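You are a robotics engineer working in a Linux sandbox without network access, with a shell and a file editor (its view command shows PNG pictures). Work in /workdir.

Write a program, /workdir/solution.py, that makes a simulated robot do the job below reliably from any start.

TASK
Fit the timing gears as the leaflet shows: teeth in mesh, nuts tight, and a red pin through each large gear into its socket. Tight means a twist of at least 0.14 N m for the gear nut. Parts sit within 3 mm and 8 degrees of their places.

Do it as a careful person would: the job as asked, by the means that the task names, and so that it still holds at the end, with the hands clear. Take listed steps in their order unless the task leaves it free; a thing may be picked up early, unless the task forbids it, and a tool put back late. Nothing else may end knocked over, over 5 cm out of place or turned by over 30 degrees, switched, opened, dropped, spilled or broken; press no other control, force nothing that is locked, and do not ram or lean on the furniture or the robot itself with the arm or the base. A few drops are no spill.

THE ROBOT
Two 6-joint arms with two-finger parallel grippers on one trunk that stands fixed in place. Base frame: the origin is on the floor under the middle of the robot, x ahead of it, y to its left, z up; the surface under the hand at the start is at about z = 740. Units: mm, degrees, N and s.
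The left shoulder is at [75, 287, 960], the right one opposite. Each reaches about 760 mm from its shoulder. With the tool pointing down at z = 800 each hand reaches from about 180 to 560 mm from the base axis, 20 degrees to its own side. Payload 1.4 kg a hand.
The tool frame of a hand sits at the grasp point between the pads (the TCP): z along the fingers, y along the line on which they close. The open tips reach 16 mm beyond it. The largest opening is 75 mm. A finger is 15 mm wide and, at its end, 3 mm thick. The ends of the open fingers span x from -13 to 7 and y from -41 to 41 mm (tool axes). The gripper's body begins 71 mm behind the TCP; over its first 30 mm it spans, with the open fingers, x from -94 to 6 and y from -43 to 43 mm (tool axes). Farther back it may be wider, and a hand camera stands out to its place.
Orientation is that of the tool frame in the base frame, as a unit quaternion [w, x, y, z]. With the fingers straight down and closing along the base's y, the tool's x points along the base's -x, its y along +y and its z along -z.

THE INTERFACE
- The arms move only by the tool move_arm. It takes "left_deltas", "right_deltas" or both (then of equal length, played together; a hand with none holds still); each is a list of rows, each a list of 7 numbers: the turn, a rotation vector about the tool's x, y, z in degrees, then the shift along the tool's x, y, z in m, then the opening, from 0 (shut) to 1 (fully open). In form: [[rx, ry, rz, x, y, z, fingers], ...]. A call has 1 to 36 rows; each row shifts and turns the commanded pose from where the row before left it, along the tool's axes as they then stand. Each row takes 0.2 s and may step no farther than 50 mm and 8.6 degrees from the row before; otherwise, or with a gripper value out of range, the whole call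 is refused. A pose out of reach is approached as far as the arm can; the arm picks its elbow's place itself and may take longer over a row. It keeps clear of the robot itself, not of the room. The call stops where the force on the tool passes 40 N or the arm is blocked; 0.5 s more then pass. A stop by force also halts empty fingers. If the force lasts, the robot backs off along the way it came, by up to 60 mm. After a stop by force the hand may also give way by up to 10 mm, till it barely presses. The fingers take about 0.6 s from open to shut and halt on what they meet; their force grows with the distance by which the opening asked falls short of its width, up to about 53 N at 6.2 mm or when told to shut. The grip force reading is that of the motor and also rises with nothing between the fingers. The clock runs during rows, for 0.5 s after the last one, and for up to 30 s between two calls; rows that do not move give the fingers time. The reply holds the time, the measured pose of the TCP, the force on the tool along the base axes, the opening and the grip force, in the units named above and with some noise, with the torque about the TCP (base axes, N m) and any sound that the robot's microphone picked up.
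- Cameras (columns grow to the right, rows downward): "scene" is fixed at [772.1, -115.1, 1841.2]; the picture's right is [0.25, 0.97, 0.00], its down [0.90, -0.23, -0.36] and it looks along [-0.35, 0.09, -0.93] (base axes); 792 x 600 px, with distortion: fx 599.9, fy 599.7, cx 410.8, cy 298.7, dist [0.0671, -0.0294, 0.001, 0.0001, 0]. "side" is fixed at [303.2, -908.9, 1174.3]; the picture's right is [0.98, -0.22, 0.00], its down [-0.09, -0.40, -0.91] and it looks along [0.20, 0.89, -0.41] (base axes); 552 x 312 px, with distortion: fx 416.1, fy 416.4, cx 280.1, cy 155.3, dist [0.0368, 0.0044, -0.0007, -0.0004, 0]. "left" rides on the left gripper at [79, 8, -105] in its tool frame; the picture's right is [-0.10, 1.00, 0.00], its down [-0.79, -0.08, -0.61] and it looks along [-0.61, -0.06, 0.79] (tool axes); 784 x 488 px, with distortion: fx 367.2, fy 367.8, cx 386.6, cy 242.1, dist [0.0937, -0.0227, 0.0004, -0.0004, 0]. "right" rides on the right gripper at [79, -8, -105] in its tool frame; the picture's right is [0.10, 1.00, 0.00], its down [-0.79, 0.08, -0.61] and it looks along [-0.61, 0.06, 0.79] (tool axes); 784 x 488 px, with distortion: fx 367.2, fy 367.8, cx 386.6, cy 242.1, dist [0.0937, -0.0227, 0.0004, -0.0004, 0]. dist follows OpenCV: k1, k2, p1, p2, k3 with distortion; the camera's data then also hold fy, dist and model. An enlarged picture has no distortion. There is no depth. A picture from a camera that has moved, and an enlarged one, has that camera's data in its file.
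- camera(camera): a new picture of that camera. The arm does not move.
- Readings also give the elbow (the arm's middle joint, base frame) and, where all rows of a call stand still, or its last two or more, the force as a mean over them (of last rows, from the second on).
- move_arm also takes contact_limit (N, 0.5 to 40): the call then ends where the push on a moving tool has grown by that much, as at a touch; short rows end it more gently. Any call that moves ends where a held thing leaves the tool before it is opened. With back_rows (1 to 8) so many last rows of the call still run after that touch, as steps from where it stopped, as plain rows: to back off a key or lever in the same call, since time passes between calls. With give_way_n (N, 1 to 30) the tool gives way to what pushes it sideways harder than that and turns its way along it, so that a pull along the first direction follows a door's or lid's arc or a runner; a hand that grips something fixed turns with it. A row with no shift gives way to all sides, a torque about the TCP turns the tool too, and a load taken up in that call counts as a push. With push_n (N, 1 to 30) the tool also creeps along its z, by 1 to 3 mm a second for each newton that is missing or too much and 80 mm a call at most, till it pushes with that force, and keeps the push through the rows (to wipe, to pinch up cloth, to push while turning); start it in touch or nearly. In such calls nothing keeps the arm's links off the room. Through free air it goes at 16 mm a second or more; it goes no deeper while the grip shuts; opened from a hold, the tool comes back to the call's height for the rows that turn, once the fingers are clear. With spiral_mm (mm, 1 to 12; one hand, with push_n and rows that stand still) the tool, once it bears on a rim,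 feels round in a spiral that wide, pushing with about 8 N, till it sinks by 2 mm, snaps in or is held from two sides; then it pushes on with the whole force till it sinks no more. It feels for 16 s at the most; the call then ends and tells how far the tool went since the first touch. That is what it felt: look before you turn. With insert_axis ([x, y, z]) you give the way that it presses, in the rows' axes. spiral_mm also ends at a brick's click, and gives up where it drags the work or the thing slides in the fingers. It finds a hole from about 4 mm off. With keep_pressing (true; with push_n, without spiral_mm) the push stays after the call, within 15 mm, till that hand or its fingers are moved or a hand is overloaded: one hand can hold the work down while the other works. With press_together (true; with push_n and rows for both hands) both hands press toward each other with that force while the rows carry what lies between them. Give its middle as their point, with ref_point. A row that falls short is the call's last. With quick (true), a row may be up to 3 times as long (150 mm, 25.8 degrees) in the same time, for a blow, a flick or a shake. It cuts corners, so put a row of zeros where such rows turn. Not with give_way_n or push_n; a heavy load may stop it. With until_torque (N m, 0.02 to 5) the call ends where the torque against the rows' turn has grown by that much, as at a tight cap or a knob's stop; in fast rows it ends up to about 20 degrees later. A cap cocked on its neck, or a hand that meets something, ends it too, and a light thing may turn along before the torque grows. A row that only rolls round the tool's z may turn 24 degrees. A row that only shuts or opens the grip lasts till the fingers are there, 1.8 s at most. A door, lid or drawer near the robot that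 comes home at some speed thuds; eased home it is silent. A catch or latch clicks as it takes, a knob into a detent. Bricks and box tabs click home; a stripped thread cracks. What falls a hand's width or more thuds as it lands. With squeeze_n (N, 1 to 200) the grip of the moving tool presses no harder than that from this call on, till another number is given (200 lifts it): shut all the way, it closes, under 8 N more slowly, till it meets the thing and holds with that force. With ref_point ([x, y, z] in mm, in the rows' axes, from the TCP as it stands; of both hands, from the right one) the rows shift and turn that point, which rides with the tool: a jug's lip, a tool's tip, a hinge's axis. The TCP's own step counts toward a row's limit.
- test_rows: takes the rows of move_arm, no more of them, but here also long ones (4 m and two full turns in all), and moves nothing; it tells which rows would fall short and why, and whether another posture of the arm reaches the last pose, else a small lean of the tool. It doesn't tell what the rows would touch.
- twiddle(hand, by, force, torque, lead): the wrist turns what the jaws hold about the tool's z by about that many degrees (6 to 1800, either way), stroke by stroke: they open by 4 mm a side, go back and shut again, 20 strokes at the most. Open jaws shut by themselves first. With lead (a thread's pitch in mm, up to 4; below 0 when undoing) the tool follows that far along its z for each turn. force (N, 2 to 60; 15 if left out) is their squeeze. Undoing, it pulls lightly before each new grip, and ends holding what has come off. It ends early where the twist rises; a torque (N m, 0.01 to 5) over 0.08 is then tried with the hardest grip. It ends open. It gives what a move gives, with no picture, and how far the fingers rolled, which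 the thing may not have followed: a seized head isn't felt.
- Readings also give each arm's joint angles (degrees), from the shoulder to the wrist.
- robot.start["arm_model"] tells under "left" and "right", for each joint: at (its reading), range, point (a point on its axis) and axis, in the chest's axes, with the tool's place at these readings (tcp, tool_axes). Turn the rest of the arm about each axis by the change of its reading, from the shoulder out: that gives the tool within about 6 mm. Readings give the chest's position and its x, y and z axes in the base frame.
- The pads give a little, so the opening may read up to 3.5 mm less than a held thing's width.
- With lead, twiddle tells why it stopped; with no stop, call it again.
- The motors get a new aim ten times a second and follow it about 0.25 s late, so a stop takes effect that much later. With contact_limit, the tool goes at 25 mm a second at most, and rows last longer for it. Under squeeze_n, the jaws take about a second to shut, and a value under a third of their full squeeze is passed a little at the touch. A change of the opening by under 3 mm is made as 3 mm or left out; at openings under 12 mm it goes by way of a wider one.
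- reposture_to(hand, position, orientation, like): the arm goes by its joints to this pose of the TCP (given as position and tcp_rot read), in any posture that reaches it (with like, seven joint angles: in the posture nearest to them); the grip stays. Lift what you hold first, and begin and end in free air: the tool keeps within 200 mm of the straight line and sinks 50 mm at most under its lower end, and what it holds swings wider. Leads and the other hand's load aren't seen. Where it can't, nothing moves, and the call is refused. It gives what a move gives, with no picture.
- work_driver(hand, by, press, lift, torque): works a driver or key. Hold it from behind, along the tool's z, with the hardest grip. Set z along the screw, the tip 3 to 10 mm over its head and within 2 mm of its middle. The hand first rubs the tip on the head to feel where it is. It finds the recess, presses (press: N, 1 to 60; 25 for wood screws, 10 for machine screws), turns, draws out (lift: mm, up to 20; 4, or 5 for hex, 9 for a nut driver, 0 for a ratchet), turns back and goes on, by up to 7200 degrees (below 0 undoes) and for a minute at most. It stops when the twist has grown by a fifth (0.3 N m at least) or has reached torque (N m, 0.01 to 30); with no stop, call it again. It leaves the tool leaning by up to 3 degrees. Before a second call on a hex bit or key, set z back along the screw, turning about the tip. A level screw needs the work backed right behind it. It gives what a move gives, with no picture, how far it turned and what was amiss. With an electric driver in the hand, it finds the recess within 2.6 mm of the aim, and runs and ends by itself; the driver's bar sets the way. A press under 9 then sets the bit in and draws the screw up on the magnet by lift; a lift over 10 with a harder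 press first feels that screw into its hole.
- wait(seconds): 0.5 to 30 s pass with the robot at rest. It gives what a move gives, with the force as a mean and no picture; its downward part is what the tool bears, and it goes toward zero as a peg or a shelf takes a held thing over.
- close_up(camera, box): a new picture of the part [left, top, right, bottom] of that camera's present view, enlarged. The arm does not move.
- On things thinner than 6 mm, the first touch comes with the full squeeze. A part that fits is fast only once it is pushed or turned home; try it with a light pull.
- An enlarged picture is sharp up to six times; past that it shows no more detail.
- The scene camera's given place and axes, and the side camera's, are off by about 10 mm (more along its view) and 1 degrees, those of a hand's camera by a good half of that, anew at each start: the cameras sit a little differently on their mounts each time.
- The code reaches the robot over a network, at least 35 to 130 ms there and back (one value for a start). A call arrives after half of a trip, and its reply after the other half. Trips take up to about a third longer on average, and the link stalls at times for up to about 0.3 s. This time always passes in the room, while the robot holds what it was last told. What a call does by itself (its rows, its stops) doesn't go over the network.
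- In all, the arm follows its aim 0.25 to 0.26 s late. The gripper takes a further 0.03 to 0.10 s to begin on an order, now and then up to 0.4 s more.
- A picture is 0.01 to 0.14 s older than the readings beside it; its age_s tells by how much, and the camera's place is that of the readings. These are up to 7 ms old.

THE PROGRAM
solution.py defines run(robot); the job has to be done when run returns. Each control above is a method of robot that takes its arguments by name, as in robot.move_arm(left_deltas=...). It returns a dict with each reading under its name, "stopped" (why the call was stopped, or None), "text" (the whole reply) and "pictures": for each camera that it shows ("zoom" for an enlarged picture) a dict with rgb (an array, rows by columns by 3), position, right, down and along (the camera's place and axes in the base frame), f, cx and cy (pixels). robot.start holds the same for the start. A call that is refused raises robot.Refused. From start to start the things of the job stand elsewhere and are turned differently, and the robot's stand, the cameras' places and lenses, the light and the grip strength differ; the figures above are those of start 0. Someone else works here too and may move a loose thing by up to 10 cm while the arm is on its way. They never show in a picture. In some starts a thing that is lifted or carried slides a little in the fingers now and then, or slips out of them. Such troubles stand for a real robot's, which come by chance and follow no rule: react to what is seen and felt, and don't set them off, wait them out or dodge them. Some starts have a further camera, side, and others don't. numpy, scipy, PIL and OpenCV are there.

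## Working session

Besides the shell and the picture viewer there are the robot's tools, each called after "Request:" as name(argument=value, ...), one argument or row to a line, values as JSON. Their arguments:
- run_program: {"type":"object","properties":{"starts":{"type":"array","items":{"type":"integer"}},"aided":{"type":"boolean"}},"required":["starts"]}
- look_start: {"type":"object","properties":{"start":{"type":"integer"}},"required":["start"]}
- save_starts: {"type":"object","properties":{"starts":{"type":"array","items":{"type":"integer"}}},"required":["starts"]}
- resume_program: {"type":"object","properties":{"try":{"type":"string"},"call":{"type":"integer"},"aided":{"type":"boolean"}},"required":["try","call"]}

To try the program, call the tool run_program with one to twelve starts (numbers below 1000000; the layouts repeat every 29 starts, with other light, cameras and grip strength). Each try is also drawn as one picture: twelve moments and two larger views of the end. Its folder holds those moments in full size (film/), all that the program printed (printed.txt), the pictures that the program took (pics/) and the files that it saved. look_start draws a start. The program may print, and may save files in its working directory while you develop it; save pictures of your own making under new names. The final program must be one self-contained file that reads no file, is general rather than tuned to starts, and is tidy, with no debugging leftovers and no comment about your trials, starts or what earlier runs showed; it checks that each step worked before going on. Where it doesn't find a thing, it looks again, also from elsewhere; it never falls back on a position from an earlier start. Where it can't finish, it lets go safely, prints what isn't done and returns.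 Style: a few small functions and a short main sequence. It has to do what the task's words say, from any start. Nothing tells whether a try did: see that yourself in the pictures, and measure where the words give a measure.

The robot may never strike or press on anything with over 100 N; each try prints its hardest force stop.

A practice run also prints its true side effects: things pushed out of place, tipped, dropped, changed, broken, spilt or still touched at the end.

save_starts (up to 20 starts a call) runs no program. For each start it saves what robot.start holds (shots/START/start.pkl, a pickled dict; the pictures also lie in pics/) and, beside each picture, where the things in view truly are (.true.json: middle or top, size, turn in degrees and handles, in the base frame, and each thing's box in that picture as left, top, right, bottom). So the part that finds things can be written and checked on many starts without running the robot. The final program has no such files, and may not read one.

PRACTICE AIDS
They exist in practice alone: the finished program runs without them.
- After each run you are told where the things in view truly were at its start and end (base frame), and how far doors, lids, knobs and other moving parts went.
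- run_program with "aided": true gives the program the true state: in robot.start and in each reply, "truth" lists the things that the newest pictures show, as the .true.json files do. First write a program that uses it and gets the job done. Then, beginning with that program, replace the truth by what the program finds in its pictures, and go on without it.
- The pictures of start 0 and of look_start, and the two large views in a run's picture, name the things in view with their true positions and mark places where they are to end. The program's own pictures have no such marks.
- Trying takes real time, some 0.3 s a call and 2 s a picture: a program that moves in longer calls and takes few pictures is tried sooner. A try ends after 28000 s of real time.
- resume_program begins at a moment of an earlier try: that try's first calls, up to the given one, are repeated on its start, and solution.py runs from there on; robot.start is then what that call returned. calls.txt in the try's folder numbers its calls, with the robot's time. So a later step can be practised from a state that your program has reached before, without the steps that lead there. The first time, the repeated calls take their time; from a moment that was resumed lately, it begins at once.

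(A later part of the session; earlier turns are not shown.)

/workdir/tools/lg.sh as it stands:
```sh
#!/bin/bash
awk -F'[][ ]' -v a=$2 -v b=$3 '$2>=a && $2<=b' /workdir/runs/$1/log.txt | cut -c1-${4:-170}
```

View /workdir/pics/a.png

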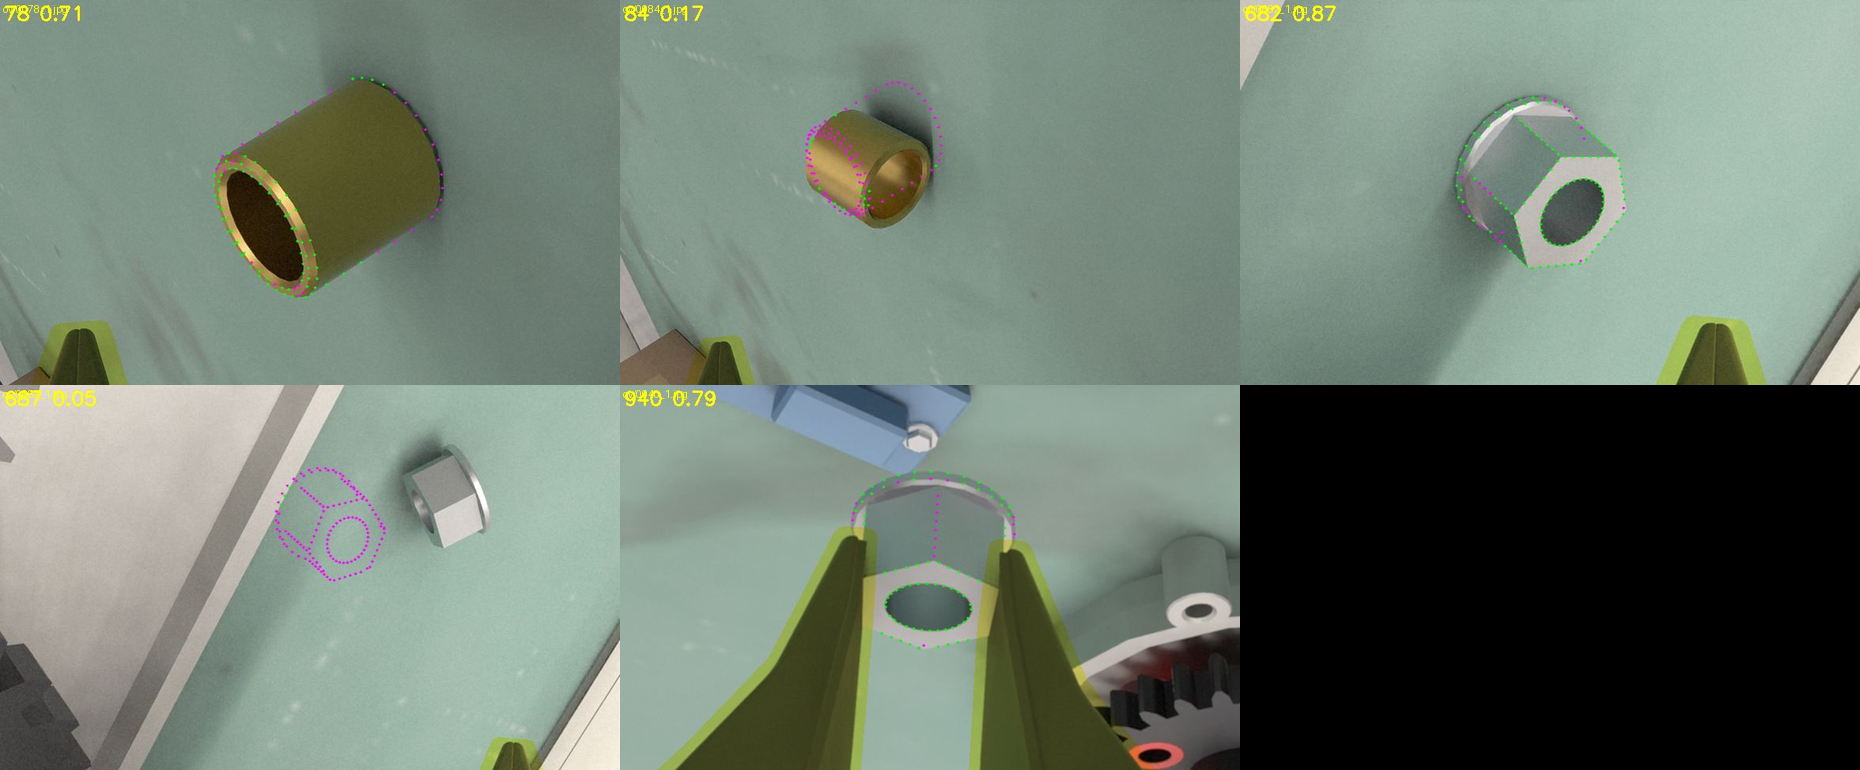

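```bash
cd /workdir/runs; ../tools/lg.sh 029_start4 195 480 150 | grep -v "inspect scene\|survey\|> search\|case left\|held 0\|case right" | head -70
```

```text
[198 t228]   inspect left idler gear@(603.6 364.8 -0.0 y9.9 t0.0) 0.86
[198 t228]   plan_move left pick (595.8 364.8 29.5 y-0.1 t145.0) goal (573.4 -2.6 17.6 y-27.9 t0.0) tool (567.2 2.1 47.1 y-37.9 t145.0) direct True
[200 t230]   inspect left idler gear@(603.7 364.6 0.0 y10.0 t0.0) 0.86
[204 t233]   inspect left idler gear@(603.7 364.9 -0.0 y9.9 t0.0) 0.88
[210 t239]   grasp_part width 33.2 off [-1.07  0.04  0.16 -0.05 -0.11  0.02]
[218 t250]  > enter  left (573.4 -2.6 17.6 y-27.9 t0.0) 62.00 1.50
[221 t251]   height_seen off [-2.09  1.86] z 70.1 tilt [ 0.92 -0.75] yaw 0.3
[225 t256]   press 0.0 n1 at (0.7 0.3 55.0 y-26.6 t0.7) F [1.2, -1.1, -2.9]
[225 t256]  > enter  left (573.4 -2.6 17.6 y-27.9 t0.0) 42.10 1.00
[229 t259]   height_seen off [-0.84  3.29] z 46.0 tilt [ 0.77 -0.76] yaw 0.3
[232 t262]   press 0.0 n1 at (1.4 -0.0 40.0 y-26.6 t0.9) F [0.5, 0.9, -3.0]
[235 t263]   height_seen off [1.25 0.83] z 40.1 tilt [ 0.71 -0.55] yaw 0.2
[236 t270]   press 1.5 n27 at (1.7 -0.5 39.3 y-26.5 t0.4) F [-0.2, 0.3, -3.1]
[237 t271]   press 0.0 n1 at (1.9 0.0 38.7 y-26.5 t0.7) F [-0.4, 0.5, -2.5]
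[240 t272]   height_seen off [ 1.29 -0.18] z 38.8 tilt [ 0.35 -0.5 ] yaw 0.2
[240 t272]  > drive_home  left (573.4 -2.6 17.6 y-27.9 t0.0)
[241 t275]   press 4.5 n1 at (2.7 -0.7 33.2 y-26.5 t0.4) F [-4.5, 2.6, 9.2]
[244 t276]   height_seen off [ 1.46 -0.47] z 33.5 tilt [ 0.38 -0.47] yaw 0.1
[245 t280]   press 5.0 n4 at (2.4 -2.3 32.7 y-27.2 t0.3) F [-3.5, 2.3, 7.5]
[248 t281]   height_seen off [ 1.08 -0.73] z 32.9 tilt [ 2.32 -1.81] yaw -1.0
[249 t286]   press 6.0 n4 at (3.8 -3.7 30.4 y-28.1 t2.4) F [-4.0, 2.7, 7.7]
[252 t287]   height_seen off [ 0.17 -0.14] z 31.2 tilt [ 8.09 -6.76] yaw -8.7
[253 t291]   press 10.0 n4 at (1.3 -0.7 31.3 y-35.5 t10.1) F [-2.5, 1.8, 11.8]
[254 t293]   press 5.0 n1 at (0.2 -1.4 30.5 y-35.3 t10.2) F [-1.7, 0.9, 7.3]
[257 t294]   height_seen off [ 0.14 -0.23] z 30.7 tilt [ 8.38 -6.39] yaw -9.0
[258 t298]   press 16.0 n4 at (2.7 -0.1 30.9 y-35.2 t9.9) F [-7.0, 3.7, 17.4]
[259 t300]   press 5.0 n1 at (1.0 -0.8 29.3 y-35.0 t10.5) F [-5.1, 2.7, 5.3]
[263 t302]   height_seen off [ 0.02 -0.22] z 30.4 tilt [ 7.89 -5.87] yaw -9.0
[264 t306]   press 23.0 n4 at (3.9 -0.7 30.9 y-37.0 t8.9) F [-9.1, 5.4, 24.7]
[265 t308]   press 5.0 n1 at (1.0 -0.9 29.1 y-36.0 t9.8) F [-1.8, 1.5, 4.2]
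[268 t309]   height_seen off [-0.21 -0.21] z 28.9 tilt [ 7.25 -5.88] yaw -9.7
[275 t316]   inspect left idler gear@(573.1 -3.3 29.6 y-37.5 t7.6) 0.82 case:(-0.2 -0.7 29.6 y-36.3 t7.6)
[280 t323]   TROUBLE in grasp_part the fingers don't get round the idler gear
[280 t323]  FAILED the fingers don't get round the idler gear
[280 t323]  > free_hands 
[304 t334]  > bring  idler gear 
[304 t334]   plan_move right pick (567.9 -8.4 56.4 y22.6 t143.1) goal (573.4 -2.6 17.6 y-27.9 t0.0) tool (565.9 -7.3 46.6 y32.1 t140.0) direct True
[309 t350]   inspect right idler gear@(573.9 -3.6 28.8 y-37.3 t7.1) 0.85 case:(0.5 -0.9 28.8 y-36.2 t7.1)
[309 t350]   plan_move right pick (568.6 -9.2 58.2 y22.5 t143.1) goal (573.4 -2.6 17.6 y-27.9 t0.0) tool (565.9 -7.3 46.6 y32.1 t140.0) direct True
[311 t352]   inspect right idler gear@(573.1 -2.1 29.3 y-37.1 t7.1) 0.88 case:(-0.3 0.5 29.3 y-35.9 t7.1)
[315 t356]   inspect right idler gear@(572.8 -2.3 28.5 y-37.1 t7.1) 0.87 case:(-0.6 0.4 28.5 y-36.0 t7.1)
[317 t359]   grasp_part width 32.5 off [-0.38 -0.04 -0.06 -0.07 -0.01 -0.01]
[325 t366]  > enter  right (573.4 -2.6 17.6 y-27.9 t0.0) 62.00 1.50
[329 t369]   height_seen off [-2.67 -1.21] z 67.3 tilt [1.86 1.09] yaw 0.0
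[334 t376]   press 0.0 n1 at (-1.8 -0.5 54.0 y-26.5 t1.5) F [0.7, 0.1, -2.6]
[334 t376]  > enter  right (573.4 -2.6 17.6 y-27.9 t0.0) 42.10 1.00
[338 t378]   height_seen off [-1.86  1.06] z 50.4 tilt [1.46 0.51] yaw 0.1
[343 t385]   press 0.0 n1 at (-0.9 0.9 42.4 y-26.6 t1.3) F [-0.8, 1.0, -0.7]
[346 t386]   height_seen off [-1.14  0.78] z 42.9 tilt [1.21 0.4 ] yaw 0.2
[347 t392]   press 1.5 n27 at (-1.0 1.1 41.7 y-26.4 t1.4) F [-1.5, -0.5, -1.6]
[348 t394]   press 0.0 n1 at (-0.6 1.0 41.2 y-26.6 t1.7) F [-0.6, -0.9, -1.4]
[351 t395]   height_seen off [-0.9   0.86] z 41.6 tilt [1.62 0.41] yaw 0.2
[354 t396]   height_seen off [-1.05  0.75] z 42.1 tilt [1.64 0.49] yaw 0.4
[359 t403]   press 0.0 n1 at (-1.0 0.9 42.4 y-26.5 t1.4) F [0.3, 0.1, -1.1]
[362 t404]   height_seen off [-0.98  0.78] z 42.3 tilt [1.34 0.53] yaw 0.3
[363 t410]   press 1.5 n27 at (-0.1 -0.2 41.8 y-26.7 t1.2) F [1.0, 0.3, -1.1]
[364 t412]   press 0.0 n1 at (-0.5 0.6 41.8 y-26.6 t1.4) F [0.4, 0.1, -1.6]
[367 t413]   height_seen off [-0.93  0.79] z 41.9 tilt [1.36 0.66] yaw 0.1
[370 t414]   height_seen off [-1.02  0.9 ] z 47.2 tilt [1.62 0.75] yaw 0.2
[375 t421]   press 0.0 n1 at (-0.7 0.6 41.8 y-26.6 t1.3) F [0.2, 0.1, -1.4]
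[378 t422]   height_seen off [-0.89  0.79] z 42.4 tilt [1.18 0.44] yaw 0.1
[380 t432]   press 1.5 n27 at (0.2 -0.1 39.8 y-26.7 t1.1) F [0.7, -0.3, -2.6]
[381 t433]   press 0.0 n1 at (0.0 0.8 39.7 y-26.6 t1.2) F [0.5, 0.0, -2.0]
[384 t434]   height_seen off [-0.55  0.68] z 39.8 tilt [1.16 0.54] yaw 0.1
[384 t434]   TROUBLE in enter the idler gear doesn't go in
[384 t434]  FAILED the idler gear doesn't go in
[384 t434]  > free_hands 
[385 t436]   > set_down  right (429.2 87.3 0.0 y0.0 t0.0)
[392 t448]    press 3.5 n1 at (-141.6 92.4 11.7 y1.3 t1.1) F [-2.0, -2.2, 3.1]
[418 t461]  > bring  idler gear 
```

```bash
cd /workdir; wc -l src/*; cat src/a_geom.py src/b_shape.py src/c_parts.py
```

```text
   81 src/a_geom.py
   74 src/b_shape.py
  125 src/c_parts.py
  143 src/d_vision.py
   52 src/e_camera.py
  244 src/f_arm.py
  220 src/g_survey.py
  229 src/h_plan.py
  296 src/i_skills.py
  195 src/j_steps.py
 1659 total
import itertools
from contextlib import suppress

import cv2
import numpy as np
from scipy.linalg import block_diag
from scipy.spatial.transform import Rotation

# Lengths are in mm and angles in degrees. The world frame is the base frame, raised to the table top.
TABLE = 740.0
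X, Y, Z = np.eye(3)
inv, norm = np.linalg.inv, np.linalg.norm


class Trouble(Exception):
    """A step has not worked."""


# ---------------------------------------------------------------- geometry

def rot(axis, angle=1.0):
    return cv2.Rodrigues(np.radians(angle) * np.asarray(axis, float))[0]


def pose(R=np.eye(3), p=(0, 0, 0)):
    T = np.eye(4)
    T[:3, :3], T[:3, 3] = R, p
    return T


def shift(p):
    return pose(p=p)


def upright(p, yaw=0.0):
    return pose(rot(Z, yaw), p)


def nudge(v):
    """The motion with shift v[:3] and rotation vector v[3:]."""
    return pose(rot(v[3:]), v[:3])


def twist(T):
    """The inverse of nudge."""
    return np.r_[T[:3, 3], np.degrees(cv2.Rodrigues(T[:3, :3].copy())[0].ravel())]


def apply(T, points):
    return np.asarray(points) @ T[:3, :3].T + T[:3, 3]


def polar(r, angle, z=0.0):
    a = np.radians(angle)
    return np.stack(np.broadcast_arrays(r * np.cos(a), r * np.sin(a), z), -1)


def bearing(v):
    return np.degrees(np.arctan2(v[1], v[0]))


def wrap(angle, period=360.0):
    return (angle + period / 2) % period - period / 2


def yaw_of(T):
    return bearing(T[:3, 1]) - 90


def tilt_of(T):
    return np.degrees(np.arccos(np.clip(T[..., 2, 2], -1, 1)))


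def about(point, R):
    return pose(R, point - R @ point)


def slope(function, x):
    """How the pose function(x) moves, in its own frame, with each element of x."""
    back = inv(function(x))
    return np.stack([twist(back @ function(x + 0.02 * e)) / 0.02 for e in np.eye(len(x))], 1)


# ---------------------------------------------------------------- shapes

class Shape:
    """The edges of a thing, and the upright rings (x, y, inner r, outer r, low z, high z) that it fills."""

    def __init__(self):
        self.points, self.tangents, self.faces = np.zeros((0, 3)), np.zeros((0, 3)), np.zeros((0, 2, 3))
        self.walls, self.rings = np.zeros((0, 6)), np.zeros((0, 6))

    def add(self, points, tangents, faces=0):
        """Adds points of edges; faces are the normals of the two surfaces that meet there."""
        self.points, self.tangents = np.vstack([self.points, points]), np.vstack([self.tangents, tangents])
        self.faces = np.vstack([self.faces, np.broadcast_to(faces, (len(points), 2, 3))])
        return self

    def circle(self, r, z, at=(0, 0), count=32, slopes=((0, 0), (0, 0))):
        angles = (np.arange(count) + 0.5) * 360 / count
        faces = np.stack([polar(dz, angles, -dr) for dr, dz in slopes], 1)
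        return self.add(polar(r, angles, z) + [*at, 0], polar(1, angles + 90), faces)

    def path(self, corners, spacing):
        corners = np.asarray(corners, float)
        for a, b in zip(corners, corners[1:]):
            count = max(1, round(norm(b - a) / spacing))
            steps = (np.arange(count)[:, None] + 0.5) / count
            self.add(a + steps * (b - a), np.tile((b - a) / norm(b - a), (count, 1)))
        return self

    def solid(self, inner, outer, low, high, at=(0, 0)):
        self.rings = np.vstack([self.rings, [*at, inner or -1, outer, low, high]])
        return self

    def lathe(self, profile, bore=0, at=(0, 0), smooth=()):
        """A turned body; its (r, z) profile has a sharp edge at each corner that is not listed as smooth."""
        slopes = [(1, 0), *np.diff(profile, axis=0), (-1, 0)]
        for k, (r, z) in enumerate(profile):
            if k not in smooth:
                self.circle(r, z, at, slopes=slopes[k:k + 2])
        for (r0, z0), (r1, z1) in zip(profile, profile[1:]):
            if z1 > z0:
                self.solid(bore, min(r0, r1), z0, z1, at)
            if z1 > z0 + 3:
                self.walls = np.vstack([self.walls, [*at, r0, z0, r1, z1]])
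        return self

    def edges(self, eye):
        """The sharp edges, and the outlines that the round walls show to this eye."""
        facing = np.einsum('nfi,ni->nf', self.faces, eye - self.points).max(1) >= 0
        points, tangents = [self.points[facing]], [self.tangents[facing]]
        steps = np.arange(1, 7)[:, None] / 7
        for x, y, r0, z0, r1, z1 in self.walls:
            ray = eye[:2] - (x, y)
            level = r0 + (r1 - r0) * (eye[2] - z0) / (z1 - z0)
            half = np.degrees(np.arccos(np.clip(level / norm(ray), -1, 1)))
            for angle in (bearing(ray) - half, bearing(ray) + half):
                low, high = polar(r0, angle, z0), polar(r1, angle, z1)
                points.append(low + steps * (high - low) + [x, y, 0])
                tangents.append(np.tile((high - low) / norm(high - low), (6, 1)))
        return np.vstack(points), np.vstack(tangents)


def hidden(points, eye, rings, slack=0.15):
    """Which of the points the rings hide from the eye."""
    x, y, inner, outer, low, high = rings.T
    ray = eye - points
    rise = np.where(abs(ray[:, 2:]) < 1e-6, 1e-6, ray[:, 2:])
    a, b = (np.clip((z - points[:, 2:]) / rise, 0, 1) for z in (low + slack, high - slack))
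    enter, leave = np.minimum(a, b), np.maximum(a, b)
    px, py, dx, dy = points[:, :1] - x, points[:, 1:2] - y, ray[:, :1], ray[:, 1:2]
    nearest = np.clip(-(px * dx + py * dy) / (dx * dx + dy * dy + 1e-9), enter, leave)
    r0, r1, r2 = (np.hypot(px + t * dx, py + t * dy) for t in (nearest, enter, leave))
    return ((leave > enter) & (r0 < outer - slack) & (np.maximum(r1, r2) > inner + slack)).any(1)


# ---------------------------------------------------------------- the case, the parts and the hand

# Places on the case are given from the idler's stud.
STUDS = {'cam': (26.1, 71.9), 'idler': (0, 0), 'pump': (26.1, -71.9), 'crank': (-55.6, 0)}
SOCKETS = {'cam': (36.95, 96.55), 'pump': (34.1, -97.6)}
LUGS = [(-97, -6.9), (-25.7, 105.3), (27, 134.8), (66, 120.5), (87.1, -84.9), (47.7, -131), (-12, -120.9)]
FLOOR, SOCKET_TOP, BOSS, SHOULDER, NUT_SEAT, THREAD_START, STUD_TIP = 8.1, 16.2, 17.6, 42.1, 46.2, 55.5, 62.0
FACE, HUB_TOP, PIN_CIRCLE, NUT_TOP, RACK_TOP, THREAD_PITCH = 11.0, 24.0, 27.0, 12.65, 12.0, 1.5


def case_shape():
    shape = Shape()
    for at in STUDS.values():
        shape.lathe([(15.9, FLOOR), (14.4, BOSS), (8.9, BOSS), (8.9, 40.2), (7.5, SHOULDER), (4.9, SHOULDER),
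                     (4.9, 61), (3.95, STUD_TIP)], at=at, smooth=(5, 6))
    for at in SOCKETS.values():
        shape.lathe([(7.8, FLOOR), (7.8, SOCKET_TOP)], 4.1, at).circle(4.1, SOCKET_TOP, at)
    for at in LUGS:
        shape.circle(7, 17, at, 16).circle(3.1, 16.2, at, 12).solid(4, 7, 0, 17, at)
    half = np.vstack([polar(59.2, np.arange(10, 131, 20), 16.6) + [*STUDS['cam'], 0],
                      polar(38, np.array([150, 170]), 16.6) + [*STUDS['crank'], 0]])
    return shape.path(np.vstack([half, half[::-1] * [1, -1, 1], half[:1]]), 3.5)


def gear_shape(teeth, hub, bore):
    """A tooth lies on the x axis."""
    shape = Shape().lathe([(hub, FACE), (hub, 23.15), (hub - 0.82, HUB_TOP)], bore)
    shape.circle(bore + 1.2, HUB_TOP).circle(bore, 22.7)
    radii = np.array([-3.95, 0, 3, 3, 0, -3.95]) + 1.5 * teeth
    tooth = np.degrees(np.array([-2.35, -2.06, -0.68, 0.68, 2.06, 2.35]) / radii)
    corners = polar(np.tile(radii, teeth), (np.arange(teeth)[:, None] * 360 / teeth + tooth).ravel(), FACE)
    return shape.path(np.vstack([corners, corners[:1]]), 2.5).solid(bore, radii[0], 0, FACE)


def nut_shape():
    """A flat faces along the y axis."""
    shape = Shape().lathe([(10.25, 0), (10.25, 1.1)]).circle(5.18, NUT_TOP).solid(5, 8.5, 0, NUT_TOP)
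    corners = polar(9.815, np.arange(7) * 60, NUT_TOP)
    for corner in corners[:6]:
        shape.path([corner - 10 * Z, corner], 1.25)
    return shape.path(corners, 1.5)


class Kind:
    """A kind of part, standing on its frame's origin."""

    def __init__(self, name, count, shape, bulk, face, width, pinch, weight, period=0.0):
        self.name, self.count, self.shape, self.weight = name, count, shape, weight
        self.bulk = bulk  # the cylinders (radius, top) that hold it
        self.radius, self.height = np.max(bulk, 0)
        self.face = face  # the height of the edges that tell it from above
        self.width, self.pinch = width, pinch  # its width, and the fingertips' height, in a grip
        self.period = period  # the least turn after which its outline is the same; 0 if it is round

    def turns(self, poses):
        """The poses, each turned in as many ways as it takes to find how the part is turned."""
        yaws = np.array([0, 1, -1]) * self.period / 3 if self.period else [0]
        return [T @ upright((0, 0, 0), yaw) for T in poses for yaw in yaws]


def gear_kind(name, count, teeth, hub, bore):
    bulk = [(1.5 * teeth + 3, FACE), (hub, HUB_TOP)]
    return Kind(name, count, gear_shape(teeth, hub, bore), bulk, FACE, 2 * hub, 13.5, teeth ** 2 / 175, 360 / teeth)


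CASE = case_shape()
LARGE = gear_kind('large gear', 2, 28, 14.95, 9.15)
LARGE.shape.circle(7.42, FACE, (PIN_CIRCLE, 0)).circle(4.3, FACE, (PIN_CIRCLE, 0))
IDLER = gear_kind('idler gear', 1, 23, 16.93, 12.15)
CRANK = gear_kind('crank gear', 1, 14, 14.95, 9.15)
BUSH = Kind('bush', 1, Shape().lathe([(11.93, 0.6), (11.93, 23.15), (11.15, 24)], 9.2).circle(9.97, 24),
            [(12, 24)], 24, 24, 10, 0.4)
WASHER = Kind('washer', 4, Shape().lathe([(13.5, 0), (13.9, 0.4), (13.9, 3.6), (13.5, 4)], 5.4).circle(6.35, 4),
              [(14, 4)], 4, 28, -2, 0.15)
NUT = Kind('nut', 4, nut_shape(), [(10, 13)], NUT_TOP, 17, 4, 0.2, 60)
PIN_PROFILE = [(2.65, 0), (3.9, 1.65), (3.9, 24.9), (6.87, 24.9), (6.87, 49.95), (5.42, 52)]
PIN = Kind('pin', 2, Shape().lathe(PIN_PROFILE, smooth=(2,)), [(7, 52)], 52, 14, 38, 0.2)
KINDS = LARGE, IDLER, CRANK, PIN, BUSH, WASHER, NUT
GEARS = {'cam': LARGE, 'idler': IDLER, 'pump': LARGE, 'crank': CRANK}

# A finger's cross-sections: z, rear x and thickness. Its front lies at FINGER_FRONT.
FINGER = [(16, -6.3, 3), (-11, -30, 7.6), (-26, -48, 13.6), (-42, -75, 21), (-60, -94, 29)]
FINGER_FRONT = 5.1


def finger_outline(opening):
    shape = Shape()
    for side in (1, -1):
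        pad = [(-27, 0.3, -8), (-7.3, 0, 15)], [(-5.3, 0, 16), (4.1, 0, 16)]
        back = [(FINGER_FRONT, thickness, z) for z, _, thickness in FINGER[:3]]
        for line in (*pad, back, [(FINGER_FRONT, 0.3, 16), (FINGER_FRONT, 2.2, 16)]):
            shape.path((np.array(line) + [0, opening / 2, 0]) * [1, side, 1], 1.0)
    return shape


def finger_blocks(opening):
    """The corners of the convex blocks that the two fingers are made of."""
    rims = np.array([[(FINGER_FRONT, 0, z), (FINGER_FRONT, thickness, z), (rear, 3, z), (rear, 0, z)]
                     for z, rear, thickness in FINGER]) + [0, opening / 2, 0]
    return [np.vstack(pair) * [1, side, 1] for side in (1, -1) for pair in zip(rims, rims[1:])]


class Part:
    """A part at its pose T. Its shade is its brightness beside the table's."""

    def __init__(self, kind, T):
        self.kind, self.T, self.shade = kind, T, 1.0

    def middle(self):
        return apply(self.T, self.kind.height / 2 * Z)

    def hulls(self):
        """Points on the rims of the cylinders that hold the part, in its own frame."""
        return [np.vstack([polar(r, np.arange(0, 360, 20), z) for z in (0, top)]) for r, top in self.kind.bulk]

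    def rings(self):
        """Upright cylinders that hold the part."""
        rings = []
        for hull in self.hulls():
            points = apply(self.T, hull)
            middle, heights = points.mean(0)[:2], points[:, 2]
            rings.append([*middle, -1, norm(points[:, :2] - middle, axis=1).max(), heights.min(), heights.max()])
        return rings
```

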